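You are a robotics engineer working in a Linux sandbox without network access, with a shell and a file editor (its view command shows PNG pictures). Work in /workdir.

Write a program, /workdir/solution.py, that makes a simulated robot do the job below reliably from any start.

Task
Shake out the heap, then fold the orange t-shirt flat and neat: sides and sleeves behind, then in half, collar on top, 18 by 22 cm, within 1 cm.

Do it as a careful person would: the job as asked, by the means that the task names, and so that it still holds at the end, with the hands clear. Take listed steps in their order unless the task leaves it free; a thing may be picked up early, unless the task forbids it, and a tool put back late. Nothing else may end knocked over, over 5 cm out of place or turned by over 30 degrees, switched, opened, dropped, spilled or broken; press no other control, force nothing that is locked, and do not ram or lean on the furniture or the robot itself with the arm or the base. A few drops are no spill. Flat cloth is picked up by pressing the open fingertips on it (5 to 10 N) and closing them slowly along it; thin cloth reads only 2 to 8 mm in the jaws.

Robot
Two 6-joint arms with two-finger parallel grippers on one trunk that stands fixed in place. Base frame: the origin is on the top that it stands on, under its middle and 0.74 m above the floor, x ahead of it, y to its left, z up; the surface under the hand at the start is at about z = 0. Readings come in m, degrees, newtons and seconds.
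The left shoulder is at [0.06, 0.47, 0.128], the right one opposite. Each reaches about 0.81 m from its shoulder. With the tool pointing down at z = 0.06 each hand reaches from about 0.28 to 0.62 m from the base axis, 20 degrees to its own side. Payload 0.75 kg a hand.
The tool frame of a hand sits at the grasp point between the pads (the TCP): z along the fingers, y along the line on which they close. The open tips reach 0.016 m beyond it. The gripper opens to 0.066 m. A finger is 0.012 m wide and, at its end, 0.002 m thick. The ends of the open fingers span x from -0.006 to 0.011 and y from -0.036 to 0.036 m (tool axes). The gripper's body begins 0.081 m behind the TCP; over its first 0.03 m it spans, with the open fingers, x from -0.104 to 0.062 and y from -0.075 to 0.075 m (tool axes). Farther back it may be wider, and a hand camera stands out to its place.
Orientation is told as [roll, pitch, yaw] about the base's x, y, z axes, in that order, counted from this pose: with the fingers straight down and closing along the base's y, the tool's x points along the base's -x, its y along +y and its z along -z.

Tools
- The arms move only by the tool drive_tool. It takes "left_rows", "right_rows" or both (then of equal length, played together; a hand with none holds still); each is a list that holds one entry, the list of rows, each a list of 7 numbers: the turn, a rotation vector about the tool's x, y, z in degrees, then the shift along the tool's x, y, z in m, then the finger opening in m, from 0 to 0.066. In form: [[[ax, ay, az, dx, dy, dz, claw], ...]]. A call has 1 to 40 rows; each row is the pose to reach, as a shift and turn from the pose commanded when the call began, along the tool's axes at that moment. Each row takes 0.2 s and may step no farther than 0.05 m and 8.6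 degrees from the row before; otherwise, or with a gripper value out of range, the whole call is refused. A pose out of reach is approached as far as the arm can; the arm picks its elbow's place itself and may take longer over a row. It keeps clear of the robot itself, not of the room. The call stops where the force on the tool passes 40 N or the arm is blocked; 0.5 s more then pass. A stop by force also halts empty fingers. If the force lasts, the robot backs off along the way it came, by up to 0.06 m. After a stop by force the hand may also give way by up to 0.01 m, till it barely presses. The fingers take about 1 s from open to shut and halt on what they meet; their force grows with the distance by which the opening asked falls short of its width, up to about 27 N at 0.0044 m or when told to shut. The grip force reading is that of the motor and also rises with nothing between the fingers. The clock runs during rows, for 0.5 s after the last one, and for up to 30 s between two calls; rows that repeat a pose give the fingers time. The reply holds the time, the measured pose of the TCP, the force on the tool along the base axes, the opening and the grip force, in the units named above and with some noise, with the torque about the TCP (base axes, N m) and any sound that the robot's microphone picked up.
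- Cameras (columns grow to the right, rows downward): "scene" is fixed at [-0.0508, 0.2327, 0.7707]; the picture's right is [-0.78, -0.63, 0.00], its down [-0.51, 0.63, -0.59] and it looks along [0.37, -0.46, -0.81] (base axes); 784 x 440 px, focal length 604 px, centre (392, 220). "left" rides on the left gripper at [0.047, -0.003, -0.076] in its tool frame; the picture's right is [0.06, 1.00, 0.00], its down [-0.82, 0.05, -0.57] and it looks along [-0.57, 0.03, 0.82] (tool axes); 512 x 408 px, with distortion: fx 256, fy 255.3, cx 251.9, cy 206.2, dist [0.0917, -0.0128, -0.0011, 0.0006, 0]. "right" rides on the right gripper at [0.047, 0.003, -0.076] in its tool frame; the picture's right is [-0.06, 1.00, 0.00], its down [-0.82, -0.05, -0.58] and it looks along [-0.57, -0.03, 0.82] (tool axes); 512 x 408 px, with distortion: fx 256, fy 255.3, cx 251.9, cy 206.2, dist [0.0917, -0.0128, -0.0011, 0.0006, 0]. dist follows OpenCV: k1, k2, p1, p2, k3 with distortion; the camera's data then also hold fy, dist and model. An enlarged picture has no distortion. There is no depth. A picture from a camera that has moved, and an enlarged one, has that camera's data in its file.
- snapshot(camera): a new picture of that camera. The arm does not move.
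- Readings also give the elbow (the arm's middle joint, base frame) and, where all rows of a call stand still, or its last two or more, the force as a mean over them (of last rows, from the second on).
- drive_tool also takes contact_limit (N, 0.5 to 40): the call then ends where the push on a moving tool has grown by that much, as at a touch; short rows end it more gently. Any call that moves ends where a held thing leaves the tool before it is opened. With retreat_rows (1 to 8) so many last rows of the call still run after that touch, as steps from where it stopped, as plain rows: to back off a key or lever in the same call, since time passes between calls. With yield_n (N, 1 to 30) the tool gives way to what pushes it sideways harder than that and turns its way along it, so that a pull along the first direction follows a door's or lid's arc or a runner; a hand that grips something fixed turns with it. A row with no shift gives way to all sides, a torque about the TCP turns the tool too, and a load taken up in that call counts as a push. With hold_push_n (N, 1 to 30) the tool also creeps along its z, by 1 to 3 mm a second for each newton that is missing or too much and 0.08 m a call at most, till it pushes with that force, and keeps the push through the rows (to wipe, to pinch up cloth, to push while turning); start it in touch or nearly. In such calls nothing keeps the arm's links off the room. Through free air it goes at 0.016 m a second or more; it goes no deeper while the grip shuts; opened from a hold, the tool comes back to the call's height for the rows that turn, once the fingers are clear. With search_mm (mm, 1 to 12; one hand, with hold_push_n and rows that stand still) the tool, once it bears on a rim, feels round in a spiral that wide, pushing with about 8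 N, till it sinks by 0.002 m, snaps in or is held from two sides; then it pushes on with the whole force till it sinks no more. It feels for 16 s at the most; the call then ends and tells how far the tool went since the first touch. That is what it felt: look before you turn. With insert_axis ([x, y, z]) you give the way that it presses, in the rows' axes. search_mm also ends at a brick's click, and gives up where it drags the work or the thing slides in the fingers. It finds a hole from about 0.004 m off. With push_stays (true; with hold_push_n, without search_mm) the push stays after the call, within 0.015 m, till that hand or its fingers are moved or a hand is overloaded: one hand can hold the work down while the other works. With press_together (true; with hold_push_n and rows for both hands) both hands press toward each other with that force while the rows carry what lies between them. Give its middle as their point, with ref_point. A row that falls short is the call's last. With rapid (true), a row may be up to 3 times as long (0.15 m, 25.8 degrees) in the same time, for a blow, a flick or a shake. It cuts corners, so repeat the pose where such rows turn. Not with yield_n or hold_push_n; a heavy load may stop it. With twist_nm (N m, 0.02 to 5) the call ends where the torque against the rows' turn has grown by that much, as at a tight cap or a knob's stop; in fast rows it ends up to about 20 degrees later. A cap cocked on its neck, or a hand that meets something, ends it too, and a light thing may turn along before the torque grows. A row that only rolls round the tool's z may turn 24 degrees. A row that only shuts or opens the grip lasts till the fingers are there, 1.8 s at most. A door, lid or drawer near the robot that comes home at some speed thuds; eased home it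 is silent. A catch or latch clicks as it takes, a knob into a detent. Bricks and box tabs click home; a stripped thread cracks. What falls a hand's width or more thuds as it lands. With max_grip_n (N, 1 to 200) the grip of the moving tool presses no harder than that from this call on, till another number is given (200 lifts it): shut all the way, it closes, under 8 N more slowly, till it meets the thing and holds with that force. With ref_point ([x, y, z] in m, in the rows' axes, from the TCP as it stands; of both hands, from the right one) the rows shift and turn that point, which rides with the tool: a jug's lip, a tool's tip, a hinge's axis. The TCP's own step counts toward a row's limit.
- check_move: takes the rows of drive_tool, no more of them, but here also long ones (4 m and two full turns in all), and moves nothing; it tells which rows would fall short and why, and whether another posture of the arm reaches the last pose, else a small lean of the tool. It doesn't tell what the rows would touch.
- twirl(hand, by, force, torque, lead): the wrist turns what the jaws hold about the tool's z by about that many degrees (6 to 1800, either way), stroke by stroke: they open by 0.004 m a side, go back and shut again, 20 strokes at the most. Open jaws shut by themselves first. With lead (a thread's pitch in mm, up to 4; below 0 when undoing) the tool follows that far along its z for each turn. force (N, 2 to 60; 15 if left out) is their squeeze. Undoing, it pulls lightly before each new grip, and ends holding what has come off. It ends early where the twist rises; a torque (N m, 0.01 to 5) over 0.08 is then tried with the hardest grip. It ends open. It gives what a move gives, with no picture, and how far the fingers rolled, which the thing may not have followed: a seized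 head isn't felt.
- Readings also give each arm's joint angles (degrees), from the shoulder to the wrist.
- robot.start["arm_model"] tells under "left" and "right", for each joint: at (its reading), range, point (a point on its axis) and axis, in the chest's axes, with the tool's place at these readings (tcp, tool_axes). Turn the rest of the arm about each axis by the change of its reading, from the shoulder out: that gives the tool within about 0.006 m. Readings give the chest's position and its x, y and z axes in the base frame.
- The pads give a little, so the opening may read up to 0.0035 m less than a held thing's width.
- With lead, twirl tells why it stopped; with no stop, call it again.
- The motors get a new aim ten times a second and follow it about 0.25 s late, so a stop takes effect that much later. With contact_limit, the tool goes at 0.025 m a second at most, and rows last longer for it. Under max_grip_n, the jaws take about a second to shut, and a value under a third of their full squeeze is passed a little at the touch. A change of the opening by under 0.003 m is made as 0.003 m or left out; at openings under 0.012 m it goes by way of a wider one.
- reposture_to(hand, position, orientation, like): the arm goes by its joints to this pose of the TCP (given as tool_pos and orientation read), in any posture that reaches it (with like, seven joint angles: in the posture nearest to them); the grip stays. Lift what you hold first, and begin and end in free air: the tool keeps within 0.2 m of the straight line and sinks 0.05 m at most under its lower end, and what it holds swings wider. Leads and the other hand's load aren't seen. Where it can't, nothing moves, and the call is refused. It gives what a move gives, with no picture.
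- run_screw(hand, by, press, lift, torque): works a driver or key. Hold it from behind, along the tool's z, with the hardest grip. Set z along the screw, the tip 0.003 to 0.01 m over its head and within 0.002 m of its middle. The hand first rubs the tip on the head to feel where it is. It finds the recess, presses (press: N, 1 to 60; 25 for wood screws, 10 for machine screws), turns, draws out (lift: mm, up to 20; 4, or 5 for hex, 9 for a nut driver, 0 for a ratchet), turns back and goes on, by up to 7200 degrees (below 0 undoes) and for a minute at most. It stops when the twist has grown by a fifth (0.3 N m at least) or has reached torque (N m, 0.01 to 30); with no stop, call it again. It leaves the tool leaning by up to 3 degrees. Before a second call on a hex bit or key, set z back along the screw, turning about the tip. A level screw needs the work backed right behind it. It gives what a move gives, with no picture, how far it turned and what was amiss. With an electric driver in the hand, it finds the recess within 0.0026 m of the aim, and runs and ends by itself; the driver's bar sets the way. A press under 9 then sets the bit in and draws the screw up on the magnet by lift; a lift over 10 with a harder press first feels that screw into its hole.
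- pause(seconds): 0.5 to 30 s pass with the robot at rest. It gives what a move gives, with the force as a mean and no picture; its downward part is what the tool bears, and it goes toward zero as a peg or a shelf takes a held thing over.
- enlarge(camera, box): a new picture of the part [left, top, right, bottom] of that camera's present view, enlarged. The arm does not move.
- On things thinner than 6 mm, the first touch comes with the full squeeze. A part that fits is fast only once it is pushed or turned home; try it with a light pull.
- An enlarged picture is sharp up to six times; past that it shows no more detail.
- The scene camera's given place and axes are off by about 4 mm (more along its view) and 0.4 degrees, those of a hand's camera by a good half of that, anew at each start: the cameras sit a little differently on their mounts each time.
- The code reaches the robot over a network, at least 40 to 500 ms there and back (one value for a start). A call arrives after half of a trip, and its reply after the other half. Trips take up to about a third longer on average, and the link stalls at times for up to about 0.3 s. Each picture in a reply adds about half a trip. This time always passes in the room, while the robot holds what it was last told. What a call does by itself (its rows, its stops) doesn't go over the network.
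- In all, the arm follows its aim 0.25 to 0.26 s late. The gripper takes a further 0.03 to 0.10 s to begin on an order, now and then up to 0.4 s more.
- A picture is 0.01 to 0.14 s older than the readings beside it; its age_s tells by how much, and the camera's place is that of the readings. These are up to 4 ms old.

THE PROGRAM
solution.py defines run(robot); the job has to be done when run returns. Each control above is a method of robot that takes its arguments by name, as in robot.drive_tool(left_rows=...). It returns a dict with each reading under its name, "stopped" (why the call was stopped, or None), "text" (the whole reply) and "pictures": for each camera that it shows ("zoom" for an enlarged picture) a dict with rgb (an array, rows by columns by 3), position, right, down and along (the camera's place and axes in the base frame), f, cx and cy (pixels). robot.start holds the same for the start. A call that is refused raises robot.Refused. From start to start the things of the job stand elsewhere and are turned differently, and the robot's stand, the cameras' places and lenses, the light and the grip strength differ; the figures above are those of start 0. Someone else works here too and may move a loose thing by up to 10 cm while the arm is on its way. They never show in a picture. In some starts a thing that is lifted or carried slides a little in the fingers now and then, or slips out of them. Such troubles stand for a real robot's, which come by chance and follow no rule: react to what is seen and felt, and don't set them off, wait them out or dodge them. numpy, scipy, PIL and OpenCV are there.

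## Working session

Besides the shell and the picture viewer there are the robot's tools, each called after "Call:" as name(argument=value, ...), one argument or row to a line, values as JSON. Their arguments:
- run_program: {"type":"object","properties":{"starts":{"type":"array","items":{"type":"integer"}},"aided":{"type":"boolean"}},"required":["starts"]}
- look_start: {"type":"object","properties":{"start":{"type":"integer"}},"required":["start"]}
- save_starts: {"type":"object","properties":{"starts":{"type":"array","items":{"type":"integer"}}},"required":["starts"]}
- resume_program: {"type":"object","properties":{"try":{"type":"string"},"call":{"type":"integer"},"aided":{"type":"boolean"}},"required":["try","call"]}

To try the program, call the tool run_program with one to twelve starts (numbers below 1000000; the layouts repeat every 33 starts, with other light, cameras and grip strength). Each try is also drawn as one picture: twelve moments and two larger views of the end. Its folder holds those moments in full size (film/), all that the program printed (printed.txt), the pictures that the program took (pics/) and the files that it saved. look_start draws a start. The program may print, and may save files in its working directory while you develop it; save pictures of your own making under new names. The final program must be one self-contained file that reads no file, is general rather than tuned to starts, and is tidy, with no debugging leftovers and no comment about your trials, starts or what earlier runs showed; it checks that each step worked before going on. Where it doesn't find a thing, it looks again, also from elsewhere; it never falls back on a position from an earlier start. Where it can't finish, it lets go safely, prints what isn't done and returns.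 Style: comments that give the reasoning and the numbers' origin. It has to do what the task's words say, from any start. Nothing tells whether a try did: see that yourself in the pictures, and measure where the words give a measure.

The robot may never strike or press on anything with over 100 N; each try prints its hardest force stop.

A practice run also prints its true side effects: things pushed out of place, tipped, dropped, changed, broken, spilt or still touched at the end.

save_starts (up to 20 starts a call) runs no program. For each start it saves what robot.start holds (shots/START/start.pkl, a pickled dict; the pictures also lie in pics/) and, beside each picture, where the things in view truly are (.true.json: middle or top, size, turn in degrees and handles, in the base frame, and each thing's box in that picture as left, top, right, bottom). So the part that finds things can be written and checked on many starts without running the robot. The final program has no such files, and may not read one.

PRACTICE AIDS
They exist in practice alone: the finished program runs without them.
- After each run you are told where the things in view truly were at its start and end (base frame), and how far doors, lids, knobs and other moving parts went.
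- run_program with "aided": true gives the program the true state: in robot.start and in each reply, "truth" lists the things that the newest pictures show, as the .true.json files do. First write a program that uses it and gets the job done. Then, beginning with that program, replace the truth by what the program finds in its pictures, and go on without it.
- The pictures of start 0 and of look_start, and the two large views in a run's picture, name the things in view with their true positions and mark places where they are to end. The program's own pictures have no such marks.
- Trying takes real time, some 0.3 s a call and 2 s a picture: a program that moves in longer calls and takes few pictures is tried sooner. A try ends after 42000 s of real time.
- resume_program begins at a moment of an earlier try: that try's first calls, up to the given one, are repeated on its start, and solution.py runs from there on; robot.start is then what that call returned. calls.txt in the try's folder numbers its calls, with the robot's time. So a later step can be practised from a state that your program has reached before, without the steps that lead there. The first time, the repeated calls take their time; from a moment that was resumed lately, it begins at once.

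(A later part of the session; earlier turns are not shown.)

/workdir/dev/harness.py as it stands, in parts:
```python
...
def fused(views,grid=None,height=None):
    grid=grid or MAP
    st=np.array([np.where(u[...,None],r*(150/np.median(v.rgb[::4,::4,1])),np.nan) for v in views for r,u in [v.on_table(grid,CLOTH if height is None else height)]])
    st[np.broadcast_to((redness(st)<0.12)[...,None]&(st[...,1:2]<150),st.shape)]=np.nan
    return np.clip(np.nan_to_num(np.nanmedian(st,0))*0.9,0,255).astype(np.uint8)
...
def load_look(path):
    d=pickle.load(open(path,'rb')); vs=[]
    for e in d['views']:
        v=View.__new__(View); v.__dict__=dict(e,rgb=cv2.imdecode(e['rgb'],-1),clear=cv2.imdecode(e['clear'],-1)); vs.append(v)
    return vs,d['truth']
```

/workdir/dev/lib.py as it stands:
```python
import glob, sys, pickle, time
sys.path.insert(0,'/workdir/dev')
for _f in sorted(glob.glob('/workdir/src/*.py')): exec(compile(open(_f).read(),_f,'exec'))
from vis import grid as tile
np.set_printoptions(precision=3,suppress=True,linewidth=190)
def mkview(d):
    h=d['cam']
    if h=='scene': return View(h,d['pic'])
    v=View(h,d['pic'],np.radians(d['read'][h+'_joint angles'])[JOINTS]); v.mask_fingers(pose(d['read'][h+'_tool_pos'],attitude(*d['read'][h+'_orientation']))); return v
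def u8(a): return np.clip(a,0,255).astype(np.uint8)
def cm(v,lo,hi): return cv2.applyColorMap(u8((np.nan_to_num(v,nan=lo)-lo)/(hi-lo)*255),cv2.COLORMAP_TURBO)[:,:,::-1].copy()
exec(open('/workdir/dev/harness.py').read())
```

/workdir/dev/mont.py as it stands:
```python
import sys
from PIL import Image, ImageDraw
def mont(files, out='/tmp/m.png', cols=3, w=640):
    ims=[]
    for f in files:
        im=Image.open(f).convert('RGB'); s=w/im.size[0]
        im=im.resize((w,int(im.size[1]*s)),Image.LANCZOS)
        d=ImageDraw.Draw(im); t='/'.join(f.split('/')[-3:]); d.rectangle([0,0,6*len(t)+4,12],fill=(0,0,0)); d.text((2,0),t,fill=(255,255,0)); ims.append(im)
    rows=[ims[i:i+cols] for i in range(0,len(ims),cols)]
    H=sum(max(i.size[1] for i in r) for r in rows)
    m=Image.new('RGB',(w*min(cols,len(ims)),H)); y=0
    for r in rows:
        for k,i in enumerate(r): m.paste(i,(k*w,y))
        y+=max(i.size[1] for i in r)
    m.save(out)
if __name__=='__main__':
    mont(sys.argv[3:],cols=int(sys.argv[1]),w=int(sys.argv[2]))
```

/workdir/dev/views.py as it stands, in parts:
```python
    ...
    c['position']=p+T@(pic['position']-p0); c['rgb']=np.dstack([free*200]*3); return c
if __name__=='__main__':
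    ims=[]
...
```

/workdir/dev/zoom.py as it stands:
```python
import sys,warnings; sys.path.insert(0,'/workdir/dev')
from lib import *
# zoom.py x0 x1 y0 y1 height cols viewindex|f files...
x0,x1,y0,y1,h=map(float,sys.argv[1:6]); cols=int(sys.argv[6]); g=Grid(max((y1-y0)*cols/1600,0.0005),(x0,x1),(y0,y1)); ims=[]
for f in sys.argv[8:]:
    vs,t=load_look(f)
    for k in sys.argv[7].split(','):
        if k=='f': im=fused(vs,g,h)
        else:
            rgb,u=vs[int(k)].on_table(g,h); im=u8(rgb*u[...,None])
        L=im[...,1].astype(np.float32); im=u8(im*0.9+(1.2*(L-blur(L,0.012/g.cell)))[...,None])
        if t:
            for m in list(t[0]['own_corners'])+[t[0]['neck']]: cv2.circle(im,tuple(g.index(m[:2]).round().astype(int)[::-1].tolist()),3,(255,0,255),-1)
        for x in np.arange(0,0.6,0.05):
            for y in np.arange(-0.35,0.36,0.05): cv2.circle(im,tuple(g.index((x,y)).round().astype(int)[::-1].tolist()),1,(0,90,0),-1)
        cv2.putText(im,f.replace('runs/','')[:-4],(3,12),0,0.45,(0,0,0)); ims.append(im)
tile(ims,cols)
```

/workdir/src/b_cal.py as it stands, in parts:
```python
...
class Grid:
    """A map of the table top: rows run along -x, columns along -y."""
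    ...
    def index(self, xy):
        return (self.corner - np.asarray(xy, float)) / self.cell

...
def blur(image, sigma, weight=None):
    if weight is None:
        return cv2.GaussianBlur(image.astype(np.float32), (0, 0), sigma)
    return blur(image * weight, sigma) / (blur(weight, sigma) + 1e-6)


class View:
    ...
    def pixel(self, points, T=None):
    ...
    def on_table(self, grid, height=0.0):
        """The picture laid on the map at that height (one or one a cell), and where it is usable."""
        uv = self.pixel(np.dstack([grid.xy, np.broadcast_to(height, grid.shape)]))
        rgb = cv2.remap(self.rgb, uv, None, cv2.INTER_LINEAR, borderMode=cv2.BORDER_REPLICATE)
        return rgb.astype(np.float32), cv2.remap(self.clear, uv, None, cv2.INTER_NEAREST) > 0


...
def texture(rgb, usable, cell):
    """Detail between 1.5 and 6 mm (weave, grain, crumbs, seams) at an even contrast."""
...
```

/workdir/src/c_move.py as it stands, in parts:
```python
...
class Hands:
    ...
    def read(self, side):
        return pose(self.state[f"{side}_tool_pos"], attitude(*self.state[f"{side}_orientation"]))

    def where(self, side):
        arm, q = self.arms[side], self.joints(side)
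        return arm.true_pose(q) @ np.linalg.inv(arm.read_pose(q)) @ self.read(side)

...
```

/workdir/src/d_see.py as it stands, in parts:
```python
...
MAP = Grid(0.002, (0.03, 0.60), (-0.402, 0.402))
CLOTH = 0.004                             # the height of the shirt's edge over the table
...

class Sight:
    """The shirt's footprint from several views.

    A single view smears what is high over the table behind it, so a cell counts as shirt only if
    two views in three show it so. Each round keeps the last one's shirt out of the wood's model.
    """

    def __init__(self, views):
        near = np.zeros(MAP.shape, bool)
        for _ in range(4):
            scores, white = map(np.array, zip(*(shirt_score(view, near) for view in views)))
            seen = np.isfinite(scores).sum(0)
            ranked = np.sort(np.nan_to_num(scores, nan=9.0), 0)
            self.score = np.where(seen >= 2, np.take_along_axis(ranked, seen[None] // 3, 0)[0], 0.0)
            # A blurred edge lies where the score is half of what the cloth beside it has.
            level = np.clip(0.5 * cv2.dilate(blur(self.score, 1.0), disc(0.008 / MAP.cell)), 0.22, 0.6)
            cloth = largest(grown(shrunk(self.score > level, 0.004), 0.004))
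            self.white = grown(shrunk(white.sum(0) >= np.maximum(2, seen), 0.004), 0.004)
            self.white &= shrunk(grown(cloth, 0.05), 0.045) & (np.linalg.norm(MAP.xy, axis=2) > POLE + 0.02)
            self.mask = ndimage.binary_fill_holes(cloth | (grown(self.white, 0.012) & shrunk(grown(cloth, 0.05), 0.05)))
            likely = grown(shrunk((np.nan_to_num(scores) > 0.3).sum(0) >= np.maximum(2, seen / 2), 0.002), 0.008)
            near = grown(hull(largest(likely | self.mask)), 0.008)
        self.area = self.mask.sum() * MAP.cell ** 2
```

View /tmp/m.png

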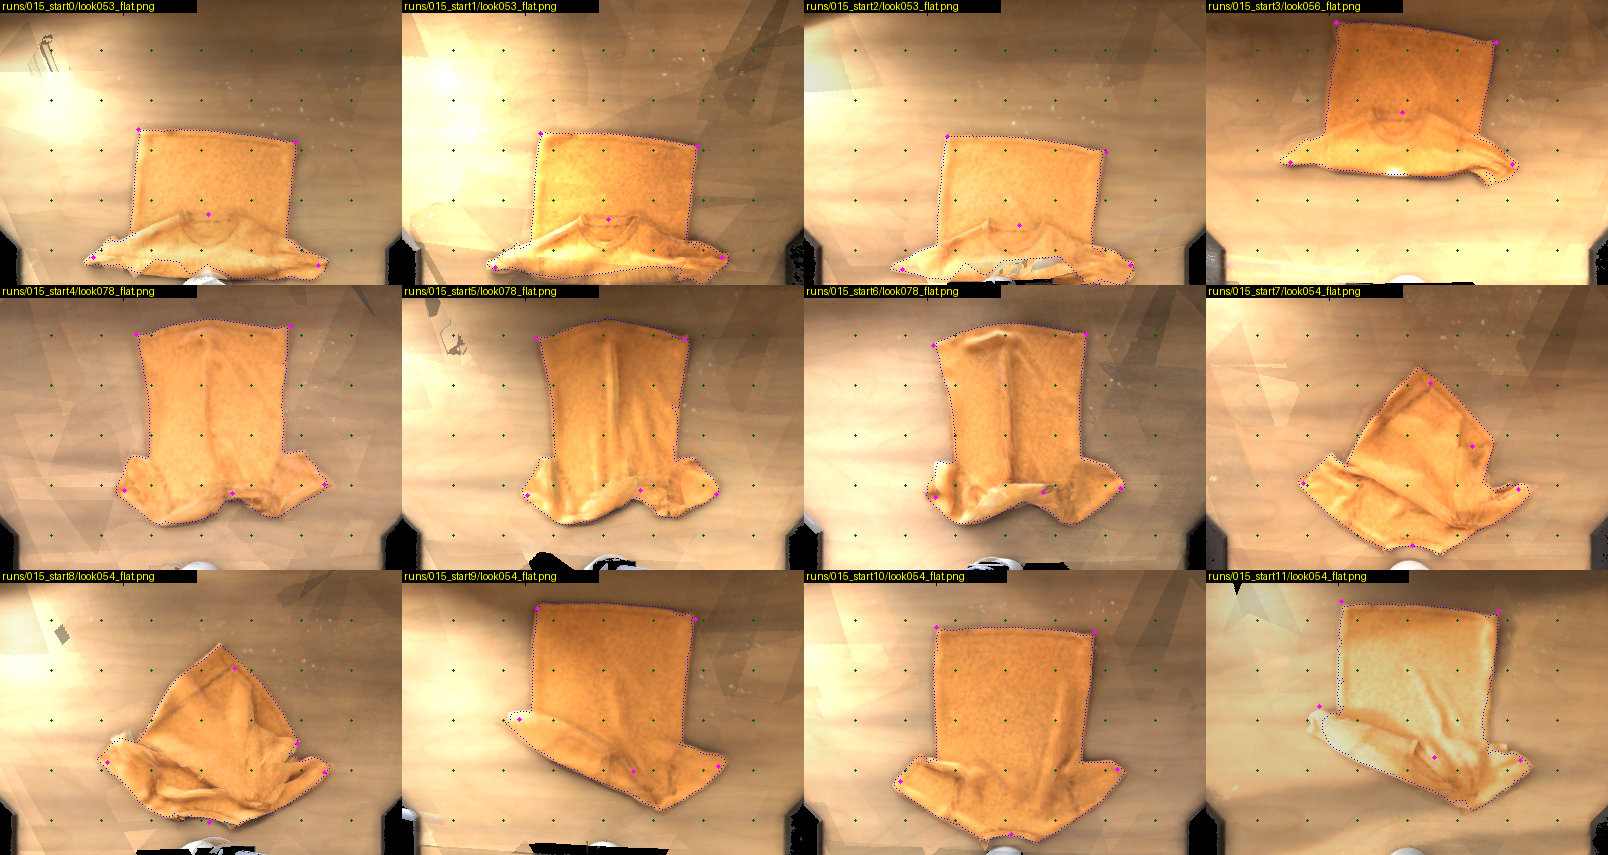

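```bash
cd /workdir; for i in 7 8 9 10 11; do echo == $i; sed -n '/flop/,/HELD/p' runs/015_start$i/log.txt | grep -v "^#.*rows=1[0-9]" | tail -n +6 | cut -c1-150 | head -22; done; grep -h -B3 -A3 "stopped=[^N]" runs/015_start3/log.txt | cut -c1-220
```

```text
== 7
    r tips [ 361.481 -100.839   99.962] off [-1.8 -0.4 -4. ] F [-0.5, 0.8, 2.6] w 0.0392 0.0 lag [-0.3 -0.6  0.3  0.4 -0.6 -0.4]
#38 drive_tool rows=5 {} t=58.8 real=8/456 stopped=None
    l tips [351.597  70.466   4.26 ] off [-1.5  0.3 -2.5] F [-0.5, -0.8, 7.3] w 0.0392 0.0 lag [-0.  -0.3 -0.  -0.2 -0.2  0.2]
    r tips [362.364 -99.558   7.628] off [-0.9  0.9  0.9] F [0.1, -0.4, 10.2] w 0.0394 0.7 lag [-0.1 -0.1  0.5 -0.  -0.7 -0.1]
#39 drive_tool rows=1 {'max_grip_n': 25} t=59.6 real=17/474 stopped=None
    l tips [340.041  71.939   4.102] off [ 4.9  0.9 -2.6] F [4.1, -2.9, 6.9] w 0.0163 0.1 lag [ 0.6 -0.6  0.3 -0.3  0.3  0.2]
    r tips [351.632 -99.251   7.712] off [6.4 0.4 1. ] F [4.1, 0.5, 7.6] w 0.0165 0.1 lag [ 0.7 -0.4  0.8 -0.5 -0.   0.7]
PINCH {'left': 0.0163, 'right': 0.0165}
    l tips [116.355  74.78   11.877] off [ 2.1  1.4 -3.1] F [0.4, -0.8, 3.8] w 0.0022 29.7 lag [ 0.2 -0.5  0.1  0.4 -0.3 -0.4]
    r tips [117.363 -97.078  13.96 ] off [ 3.1 -0.4 -1. ] F [2.4, 1.4, 5.1] w 0.003 29.9 lag [ 0.5 -0.2 -0.   0.   0.2  0.3]
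HELD {'left': 0.0022, 'right': 0.003}
== 8
    l tips [351.08   73.96  100.518] off [-2.6  0.3 -6.5] F [1.2, -2.1, 3.8] w 0.0399 0.0 lag [-0.3 -0.5 -0.3  0.2  0.  -0.2]
    r tips [375.356 -99.141 102.27 ] off [-2.7  0.  -4.7] F [0.1, 0.3, 2.8] w 0.0399 0.1 lag [-0.2 -0.4 -0.1  0.1 -0.3 -0.2]
#38 drive_tool rows=5 {} t=70.3 real=13/524 stopped=None
    l tips [349.941  73.34    6.964] off [-3.8 -0.3 -2.8] F [0.3, -1.3, 4.4] w 0.0399 0.2 lag [-0.3 -0.3 -0.1 -0.1 -0.3  0. ]
    r tips [376.458 -99.686   6.371] off [-1.6 -0.5 -3.4] F [0.8, 0.9, 4.2] w 0.0399 0.1 lag [-0.2 -0.4  0.1  0.4 -0.3 -0.4]
#39 drive_tool rows=1 {'max_grip_n': 25} t=71.8 real=38/562 stopped=None
    l tips [336.633  74.991   6.063] off [ 0.9 -0.2 -3.7] F [3.0, -2.9, 5.5] w 0.0025 9.9 lag [ 0.2 -0.8  0.4 -0.2 -0.3 -0. ]
    r tips [362.543 -98.325   5.163] off [ 2.4 -0.7 -4.6] F [6.6, 3.6, 4.1] w 0.0034 11.6 lag [ 0.2 -0.7  0.2 -0.2  0.2  0. ]
PINCH {'left': 0.0025, 'right': 0.0034}
    l tips [126.604  71.35   13.348] off [ 3.4  0.8 -1.7] F [0.3, 0.4, 2.7] w 0.0025 9.9 lag [ 0.5 -0.3  0.1 -0.2 -0.2  0.4]
    r tips [ 125.772 -101.043   14.73 ] off [ 2.6 -1.6 -0.3] F [1.2, 1.1, 3.4] w 0.0029 22.7 lag [ 0.5 -0.1  0.2 -0.1 -0.6  0.6]
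HELD {'left': 0.0025, 'right': 0.0029}
== 9
    r tips [347.583 -82.12  104.136] off [-1.5 -1.8 -1.9] F [1.5, 0.8, 3.5] w 0.0398 0.0 lag [-0.1 -0.2  0.1  0.3 -0.9 -0.4]
#38 drive_tool rows=5 {} t=73.0 real=9/464 stopped=None
    l tips [347.719  91.853   8.291] off [-0.6  0.1 -0.4] F [-0.3, -0.5, 6.9] w 0.04 0.1 lag [-0.2 -0.1  0.2  0.7 -0.2 -0.8]
    r tips [347.311 -80.649   8.952] off [-1.8 -0.3  0.2] F [-0.1, -0.3, 7.4] w 0.0398 0.1 lag [-0.2  0.1  0.1  0.2 -0.5 -0.4]
#39 drive_tool rows=1 {'max_grip_n': 25} t=74.6 real=39/503 stopped=None
    l tips [331.638  95.218   5.631] off [ 1.1  0.7 -3.1] F [2.0, -1.8, 5.3] w 0.0045 0.0 lag [ 0.1 -0.4  0.2  0.1 -0.  -0.2]
    r tips [332.484 -77.058   6.614] off [ 1.2  0.5 -2.1] F [3.7, 3.1, 3.0] w 0.002 7.1 lag [-0.  -0.5  0.4  0.3 -0.2 -0.3]
PINCH {'left': 0.0045, 'right': 0.002}
    l tips [119.96   74.976  13.308] off [ 2.3  2.3 -1.7] F [0.6, -0.1, 3.6] w 0.0 15.8 lag [ 0.4 -0.2  0.1 -0.1 -0.6  0.4]
    r tips [119.051 -98.375  13.969] off [ 1.4 -1.  -1. ] F [1.6, 1.2, 3.1] w 0.0011 33.2 lag [ 0.2 -0.2  0.2 -0.1 -0.7  0.1]
HELD {'left': 0.0, 'right': 0.0011}
== 10
    r tips [343.309 -86.22  102.926] off [ 2.4 -2.1 -3.1] F [0.6, -0.5, 3.4] w 0.0397 0.0 lag [ 0.2 -0.6  0.4  0.4 -0.7 -0.6]
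#38 drive_tool rows=5 {} t=64.4 real=13/458 stopped=None
    l tips [344.465  84.764   8.897] off [-2.1 -1.8  0.2] F [0.7, -1.3, 7.8] w 0.0399 0.4 lag [-0.3 -0.   0.2  0.1 -0.3 -0.4]
    r tips [343.064 -85.335   9.586] off [ 2.1 -1.2  0.9] F [0.9, -0.1, 6.3] w 0.0397 0.0 lag [ 0.1  0.1  0.   0.7 -0.1 -1. ]
#39 drive_tool rows=1 {'max_grip_n': 25} t=66.4 real=49/507 stopped=None
    l tips [353.165  83.286   7.22 ] off [-5.3 -1.7 -1.5] F [-3.0, 2.9, 5.3] w 0.0019 32.8 lag [-0.6 -0.  -0.3 -0.1 -0.1 -0. ]
    r tips [348.775 -84.208   7.787] off [-4.1  1.5 -0.9] F [-4.4, -2.0, 6.8] w 0.0036 32.9 lag [-0.4 -0.  -0.2 -0.3  0.   0.2]
PINCH {'left': 0.0019, 'right': 0.0036}
    l tips [118.263  73.296  14.308] off [ 2.1  0.6 -0.7] F [0.8, -2.3, 3.6] w 0.0019 33.0 lag [ 0.2 -0.2  0.3  0.4 -0.5 -0.3]
    r tips [117.825 -99.349  15.098] off [ 1.7 -2.1  0.1] F [1.2, 1.8, 3.6] w 0.0034 33.3 lag [ 0.3  0.1  0.1  0.2 -0.7 -0. ]
HELD {'left': 0.0019, 'right': 0.0034}
== 11
    r tips [ 347.746 -103.379  102.65 ] off [-0.5 -3.3 -5.4] F [0.6, 1.3, 3.2] w 0.0393 0.0 lag [ 0.2 -0.2 -0.6 -0.1  0.1 -0.2]
#38 drive_tool rows=5 {} t=57.4 real=16/404 stopped=None
    l tips [341.525 101.514  12.522] off [-1.7 -0.6  1.8] F [-0.1, -0.6, 9.5] w 0.0393 0.1 lag [-0.3  0.3 -0.   0.3 -0.4 -0.7]
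    r tips [ 348.273 -102.694    8.661] off [ 0.1 -2.6 -2. ] F [1.4, -0.3, 4.6] w 0.0391 0.0 lag [ 0.1 -0.2  0.1  0.4 -0.6 -0.3]
#39 drive_tool rows=1 {'max_grip_n': 25} t=58.9 real=36/439 stopped=None
    l tips [325.373 105.425   7.836] off [ 0.   1.  -2.9] F [1.9, -1.0, 2.0] w 0.0 1.4 lag [ 0.1 -0.4  0.1  0.1 -0.2 -0. ]
    r tips [331.153 -99.978   3.86 ] off [ 0.8 -2.2 -6.8] F [2.7, 3.3, 0.6] w 0.0019 31.4 lag [ 0.2 -0.9  0.1  0.2 -0.   0. ]
PINCH {'left': 0.0, 'right': 0.0019}
    l tips [125.872  88.895  12.794] off [ 0.6  1.  -2.2] F [0.5, -1.1, 1.9] w 0.0 1.6 lag [ 0.1 -0.5  0.3  0.5 -0.4 -0.2]
    r tips [ 125.726 -113.908   12.697] off [ 0.4 -1.8 -2.3] F [1.5, 0.7, 3.8] w 0.0019 31.1 lag [ 0.  -0.2 -0.1  0.4 -0.2 -0.2]
HELD {'left': 0.0, 'right': 0.0019}
    l tips [476.672 -15.282   5.821] off [-0.5 -3.3  5.8] F [1.4, -1.4, 11.0] w 0.0 12.8 lag [-0.2  0.3  0.3 -0.2 -0.  -0.4]
#39 drive_tool rows=12 {} t=69.8 real=50/511 stopped=None
    r tips [335.206  11.074  92.263] off [ 5.9 -3.7 12.3] F [-9.9, -14.5, 13.4] w 0.0661 0.0 lag [ 0.4  1.5 -0.4  1.1  0.  -0.2]
#40 drive_tool rows=3 {} t=71.2 real=23/534 stopped=stopped in row 3 (right hand): the force on the tool passed its limit at 55 N (the readings are from after the stop) (hand on the other arm); the commanded pose is now 
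    r tips [342.173  19.581  88.846] off [12.9  4.8 82.8] F [-10.6, -16.1, -3.2] w 0.0661 0.1 lag [ 0.1  5.   6.9  2.1 -6.  -2.9]
#41 drive_tool rows=11 {} t=74.2 real=53/587 stopped=None
    r tips [155.051 -11.928   0.172] off [ 4.   0.3 -5.8] F [5.2, 11.1, -3.1] w 0.0661 0.0 lag [ 0.2 -0.8  0.4  0.6  0.3 -0.4]
```

```bash
cd /workdir; rm -f /tmp/m.png /tmp/g.png; cat dev/vis.py | tail -15; python3 dev/zoom.py 0.2 0.45 -0.27 0.27 0.008 2 f runs/015_start{7,9,10,11}/look035_flop.pkl; ls /tmp/*.png
```

```text
    im=cv2.remap(c['rgb'],uv[...,0]-0.5,uv[...,1]-0.5,cv2.INTER_LINEAR)
    if grid:
        for x in np.arange(np.ceil(x0*10)/10,x1,0.1):
            r=int(round((x1-x)/res)); im[r:r+1,::4]=(0,255,255); cv2.putText(im,f'{x:.1f}',(0,r),0,0.35,(0,255,255))
        for y in np.arange(np.ceil(y0*10)/10,y1,0.1):
            r=int(round((y1-y)/res)); im[::4,r:r+1]=(0,255,255); cv2.putText(im,f'{y:.1f}',(r,10),0,0.35,(0,255,255))
    return im
def grid(ims,cols,out='/tmp/m.png'):
    h=max(i.shape[0] for i in ims); w=max(i.shape[1] for i in ims)
    rows=(len(ims)+cols-1)//cols
    m=np.zeros((rows*h,cols*w,3),np.uint8)
    for k,i in enumerate(ims):
        if i.ndim==2: i=np.dstack([i]*3)
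        m[k//cols*h:k//cols*h+i.shape[0],k%cols*w:k%cols*w+i.shape[1]]=i
    cv2.imwrite(out,m[:,:,::-1])
/tmp/m.png
```

View /tmp/m.png

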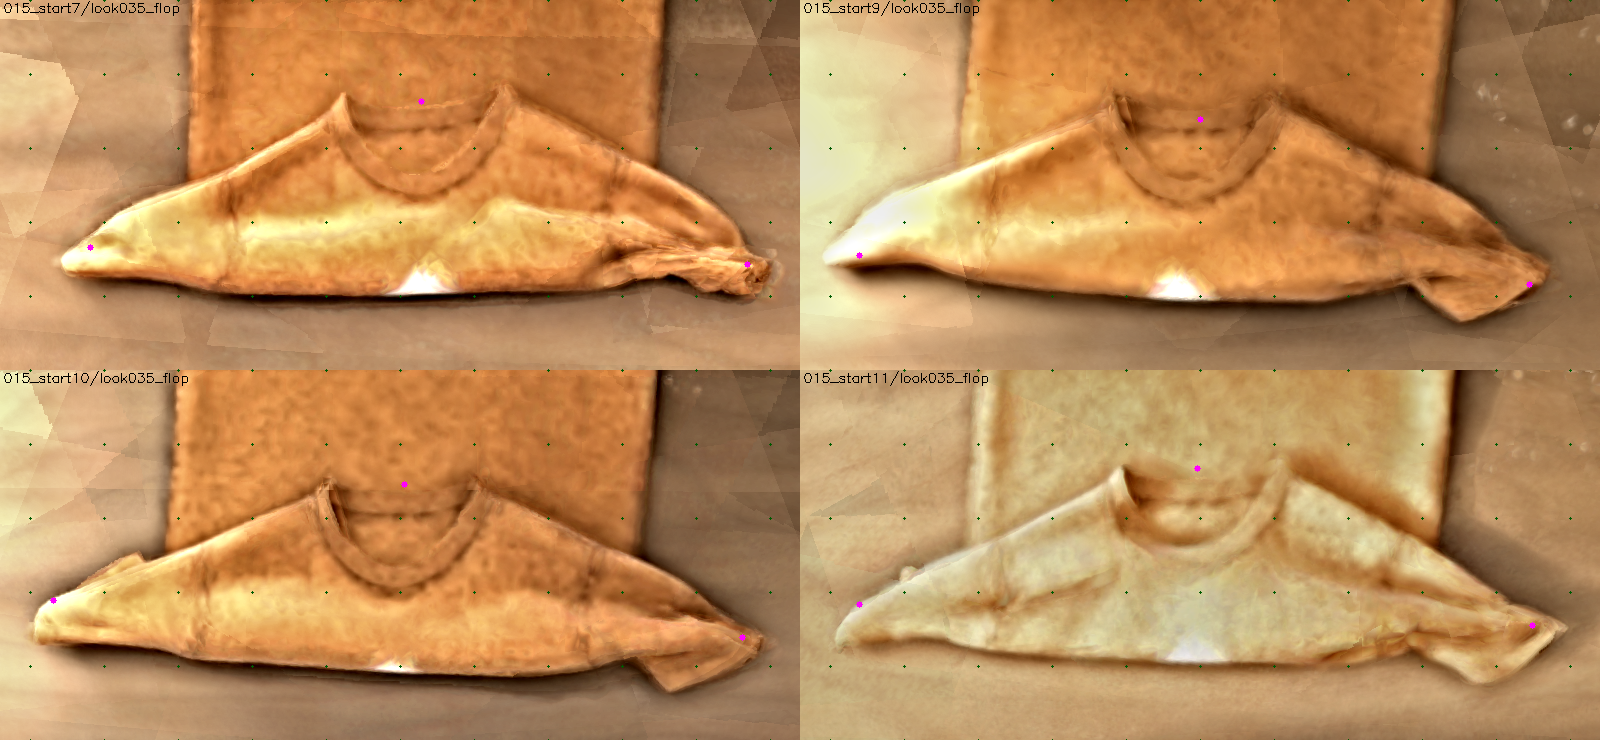

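```bash
cd /workdir; rm -f /tmp/m.png; python3 dev/mont.py 4 402 $(for t in under turned flat; do for i in 1 4 7 10; do ls runs/014_start$i/look*_$t.png 2>/dev/null; done; done)
```

```text
(no output)
```

View /tmp/m.png

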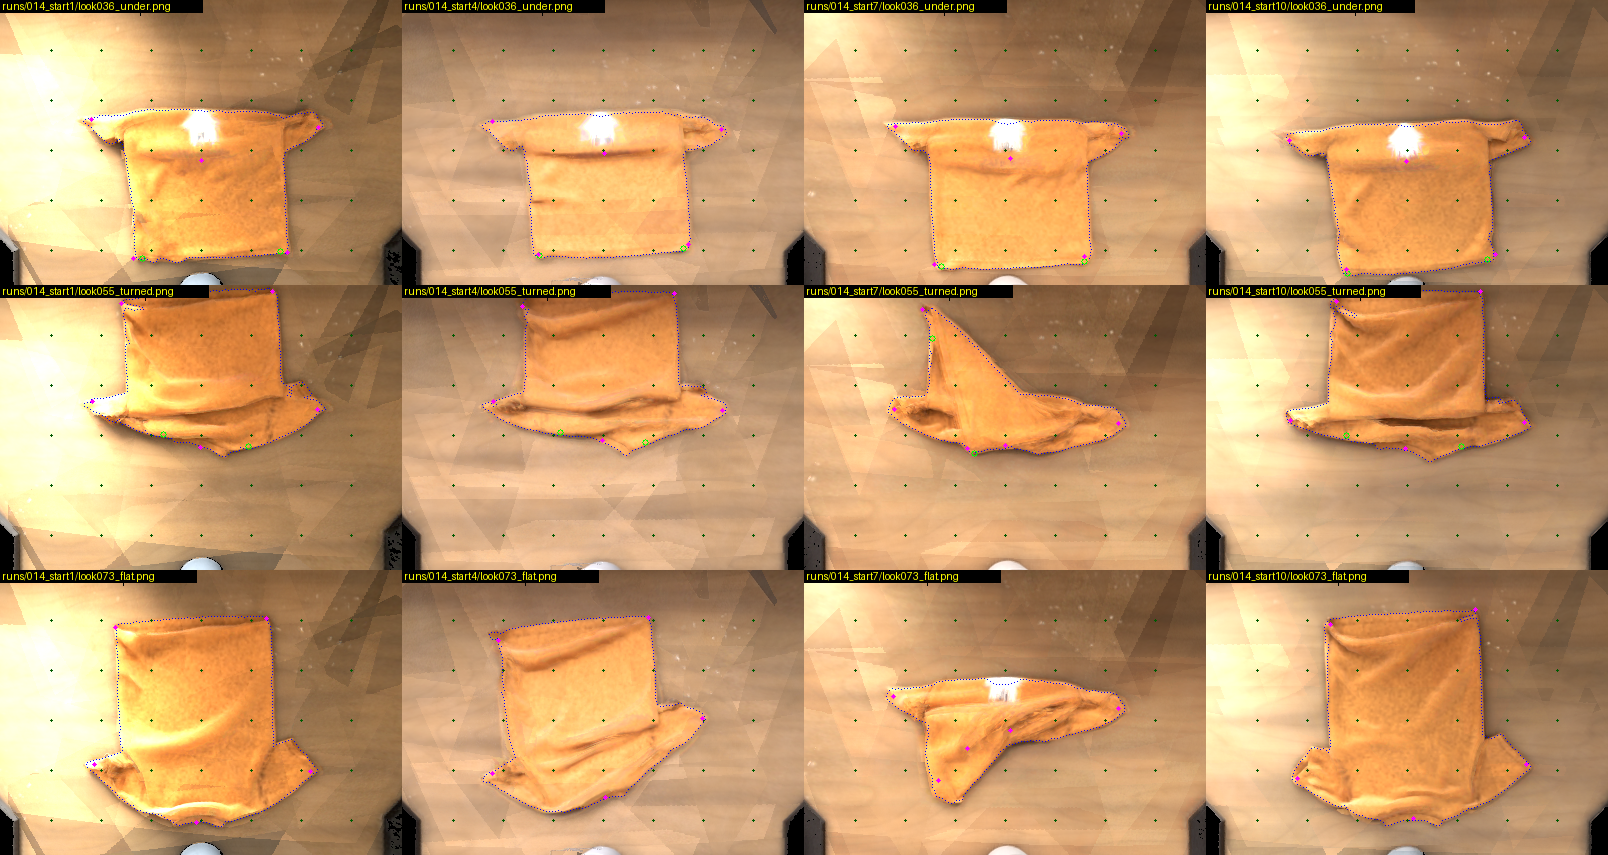

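```bash
cd /workdir; rm -f /tmp/m.png; python3 - <<'E'
import sys; sys.path.insert(0,'dev')
from lib import *
ims=[]
for s in (3,10):
    vs,t=load_look(f'runs/015_start{s}/look015_heap.pkl'); t=t[0]
    c=np.array(t['neck'])*0.25+0.75*np.r_[np.mean(t['own_corners'][2:],0)]
    for k in (0,1,3,4,7,8):
        v=vs[k]; p=v.pixel(c+[0,0,0.02]); r=int(0.13*v.focal[0]/np.linalg.norm(v.true[:3,3]-c))
        im=cv2.getRectSubPix(v.rgb,(2*r,2*r),tuple(map(float,p))); im=cv2.resize(im,(400,400),interpolation=cv2.INTER_CUBIC)
        for m,col in zip(list(t['own_corners'])+[t['neck']],[(0,0,255)]*2+[(0,255,0)]*2+[(255,0,255)]):
            q=(v.pixel(np.array(m))-p)*200/r+200; cv2.circle(im,tuple(q.round().astype(int).tolist()),3,col,-1)
        ims.append(im)
tile(ims,4)
E
```

```text
(no output)
```

View /tmp/m.png

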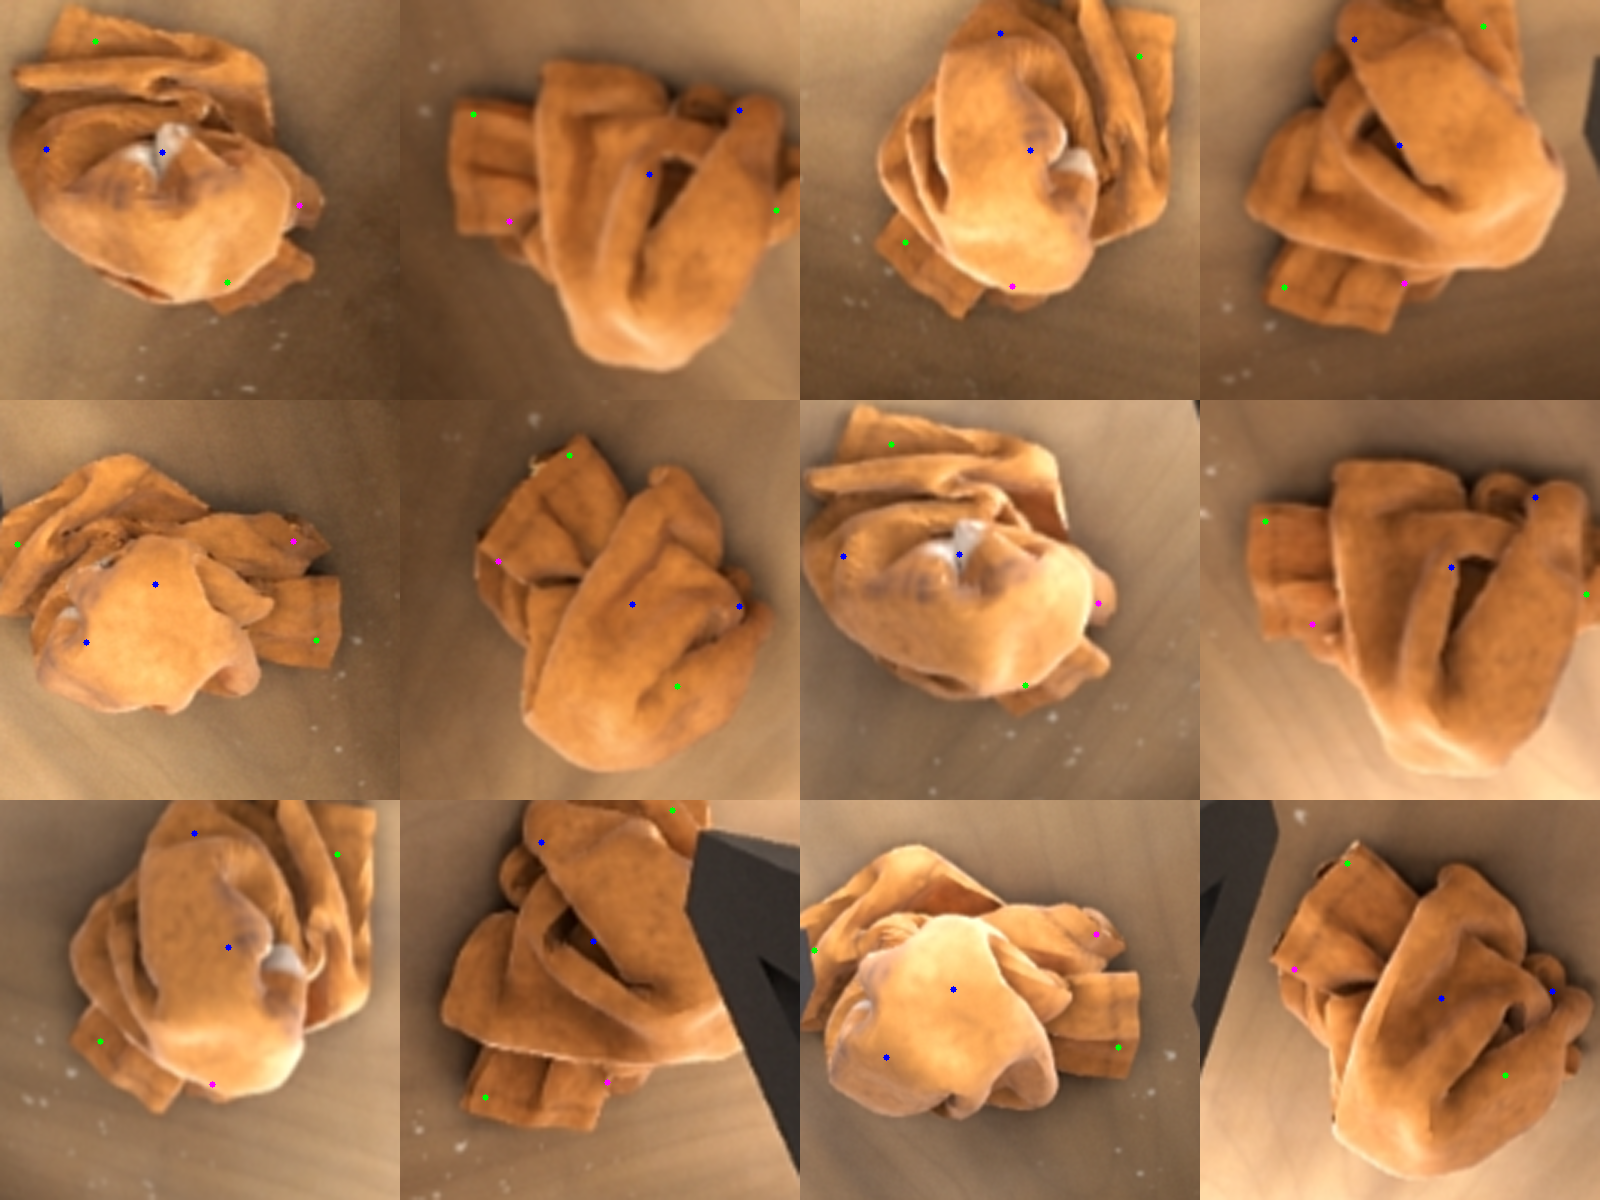

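```bash
cd /workdir; cat > dev/height.py <<'E'
import sys; sys.path.insert(0,'/workdir/dev')
from lib import *
def sweep(vs,g,hs,sig=0.005):
    cost=[]
    for h in hs:
        st=[];w=[]
        for v in vs:
            rgb,u=v.on_table(g,h); t,wt=texture(rgb,u,g.cell); st.append(t); w.append(wt)
        st=np.array(st); w=np.array(w); n=w.sum(0)
        c=(st.sum(0)**2-(st**2).sum(0))/np.maximum(n*(n-1),1)
        cost.append(blur(c,sig/g.cell))
    cost=np.array(cost); return hs[cost.argmax(0)],cost.max(0)
if __name__=='__main__':
    x0,x1,y0,y1=map(float,sys.argv[1:5]); g=Grid(0.001,(x0,x1),(y0,y1)); ims=[]
    for f in sys.argv[5:]:
        vs,t=load_look(f); h,c=sweep(vs,g,np.arange(-0.004,0.042,0.002))
        im=cm(h,0,0.04); im[c<0.1]=0; a=fused(vs,g,0.008)
        ims+= [cv2.resize(k,None,fx=1.45,fy=1.45) for k in (a,im)]
        print(f,*[(h[::10,int(g.index((0,y))[1])]*1000).round().astype(int) for y in (0.085,0.0,-0.085)],sep='\n')
    tile(ims,2)
E
python3 dev/height.py 0.22 0.42 -0.27 0.27 runs/015_start{7,9,10,3}/look035_flop.pkl
```

```text
runs/015_start7/look035_flop.pkl
[ 4  4  4  4  4  4 10 12 14 10 10 10 12 18 26 26  6 10  8 26]
[ 4  4  4  4  6  6  6  8  6  8 12 12 22 24 24 22 18 10  8 18]
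[ 4  4  6 12 14 14 12 10  8  8 10 12 24 24 24 24  2  6 24 14]
runs/015_start9/look035_flop.pkl
[ 4  4  4  4 16 14 16 14 12  8  8 10 14 18 22 20  8  8  8  4]
[ 4  4  4  4  4  6  6  6  6  8 10 12 14 18 18 20 18 10 10 32]
[ 4  4  4  4  6 14 16 18 16  8  8  8 10 20 26 28 30  8 10 12]
runs/015_start10/look035_flop.pkl
[ 4  4  4  4  4  4 14 14 14 12 10 12 14 20 26 26 10 12 12 34]
[ 4  4  4  4  4  4  6  6  6  6  8 10 10 10 16 18 22 14 12  8]
[ 4  4  4  4  4 14 14 14 16 10  8  8 10 16 24 24 28 18 18 12]
runs/015_start3/look035_flop.pkl
[ 4  4  4  4 14 14 16 14 10  8  8 12 16 18 22 20 18  6  6  0]
[ 4  4  4  4  4  6  6  8  8 10 12 14 16 18 20 20 18  6  8  8]
[ 4  4  4  4  4  4 14 16 18 14 10  8 10 20 26 30 26 24  8  8]
```

View /tmp/m.png

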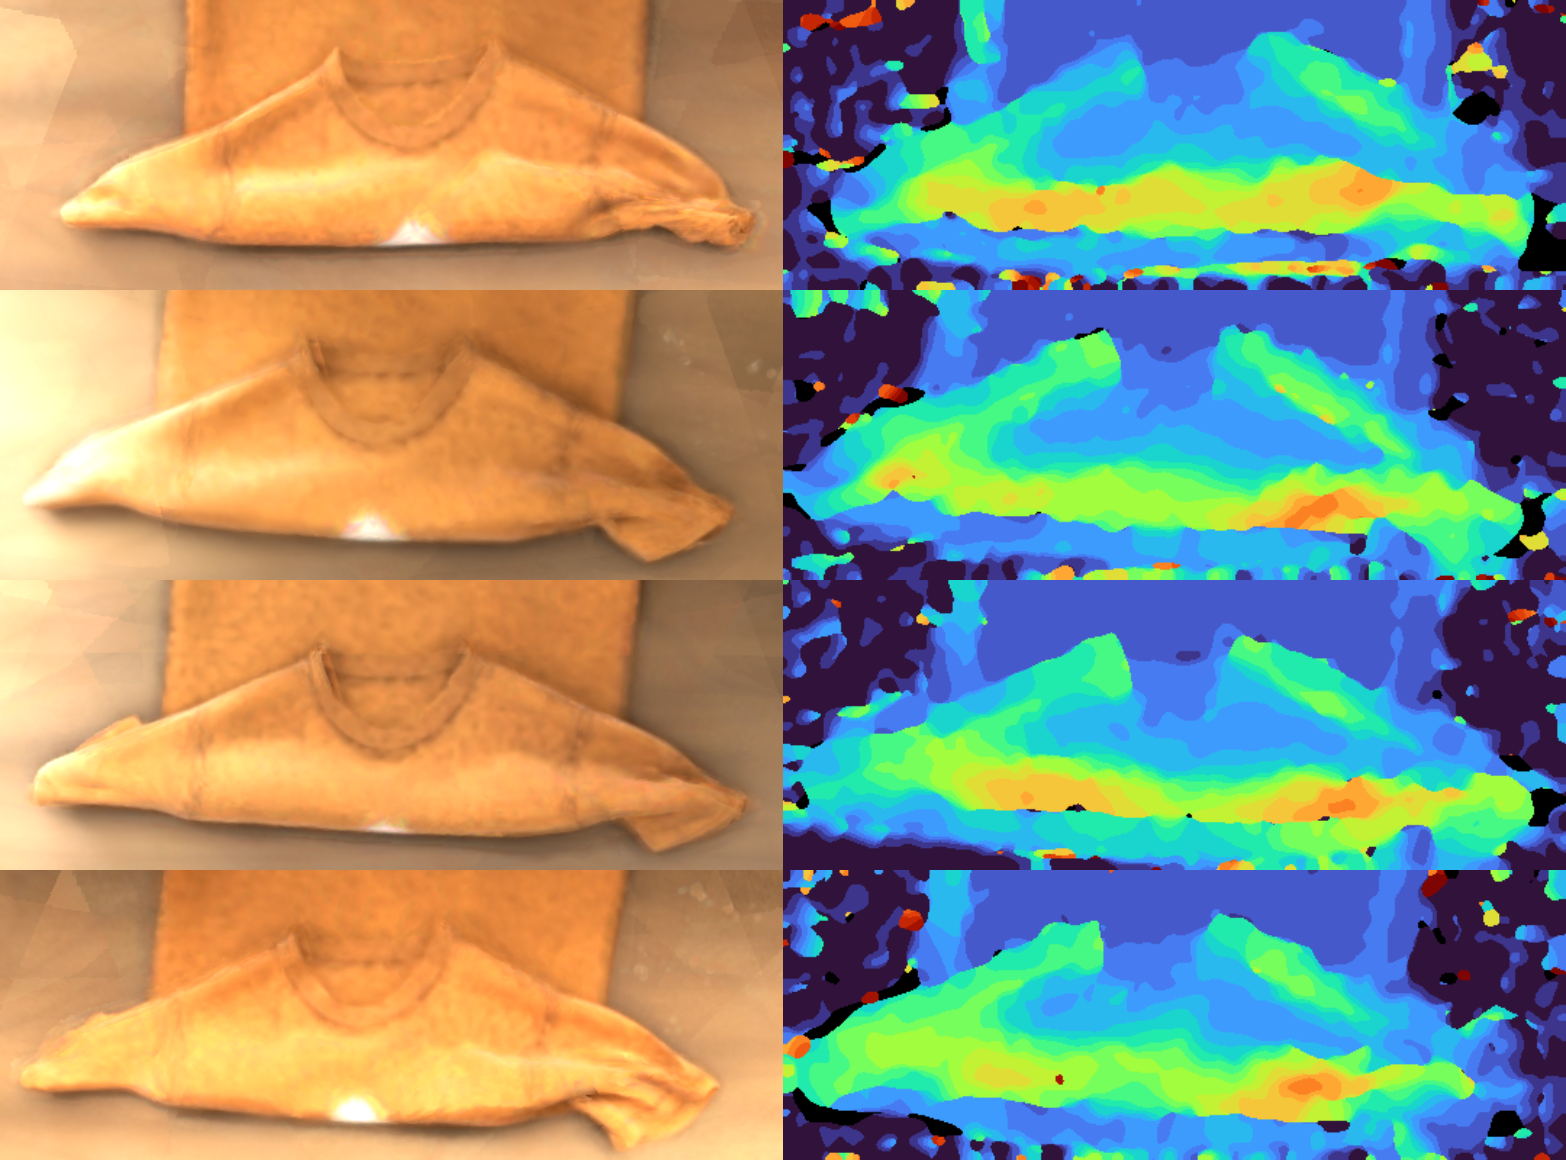

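```bash
cd /workdir; python3 - <<'E'
import re
s=open('src/d_see.py').read()
s=s.replace('''class Sight:
    """The shirt's footprint from several views.
''','''def relief(views):
    """The cloth's height in each cell: that at which the views agree best on its mottled weave."""
    heights, middle = np.arange(-0.002, 0.056, 0.002), 0.012
    maps = [np.dstack(texture(*view.on_table(MAP, middle), MAP.cell)) for view in views]
    agreement = []
    for height in heights:
        total, squares, count = np.zeros((3, *MAP.shape), np.float32)
        for view, layers in zip(views, maps):
            # From one height to another, a view's map grows about the spot under its camera.
            scale = (view.true[2, 3] - height) / (view.true[2, 3] - middle)
            warp = np.c_[scale * np.eye(2), (1 - scale) * MAP.index(view.true[:2, 3])[::-1]]
            detail, weight = cv2.split(cv2.warpAffine(layers, warp, MAP.shape[::-1]))
            total, squares, count = total + detail, squares + detail ** 2, count + weight
        agreement.append(blur((total ** 2 - squares) / np.maximum(count * (count - 1), 1), 0.005 / MAP.cell))
    weight = np.exp((np.array(agreement) - np.max(agreement, 0)) / 0.01)
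    return cv2.medianBlur((np.tensordot(heights, weight, 1) / weight.sum(0)).astype(np.float32), 5)


class Sight:
    """The shirt's footprint and height from several views.
''')
s=s.replace('''        self.area = self.mask.sum() * MAP.cell ** 2
''','''        self.area = self.mask.sum() * MAP.cell ** 2
        self.height = relief(views) * self.mask
''')
open('src/d_see.py','w').write(s)
E
cat > dev/hall.py <<'E'
import sys; sys.path.insert(0,'/workdir/dev')
from lib import *
# hall.py cols files...: picture and height side by side
ims=[]
for f in sys.argv[2:]:
    vs,t=load_look(f); S=Sight(vs); h=cm(S.height,0,0.04); h[~S.mask]=40; a=fused(vs,MAP,np.where(S.mask,S.height,CLOTH))
    cv2.putText(h,f.replace('runs/','')[:-4]+(f" {t[0].get('lies_open')}" if t else ''),(3,12),0,0.4,(255,255,255)); ims+=[a,h]
tile(ims,int(sys.argv[1]))
E
time python3 dev/hall.py 4 runs/015_start{9,11,0}/look035_flop.pkl runs/015_start10/look054_flat.pkl runs/014_start10/look073_flat.pkl runs/015_start3/look015_heap.pkl $(ls runs/013_start*/look*side*.pkl | head -2)
```

```text
real	0m12.369s
user	0m13.955s
sys	0m1.418s
```

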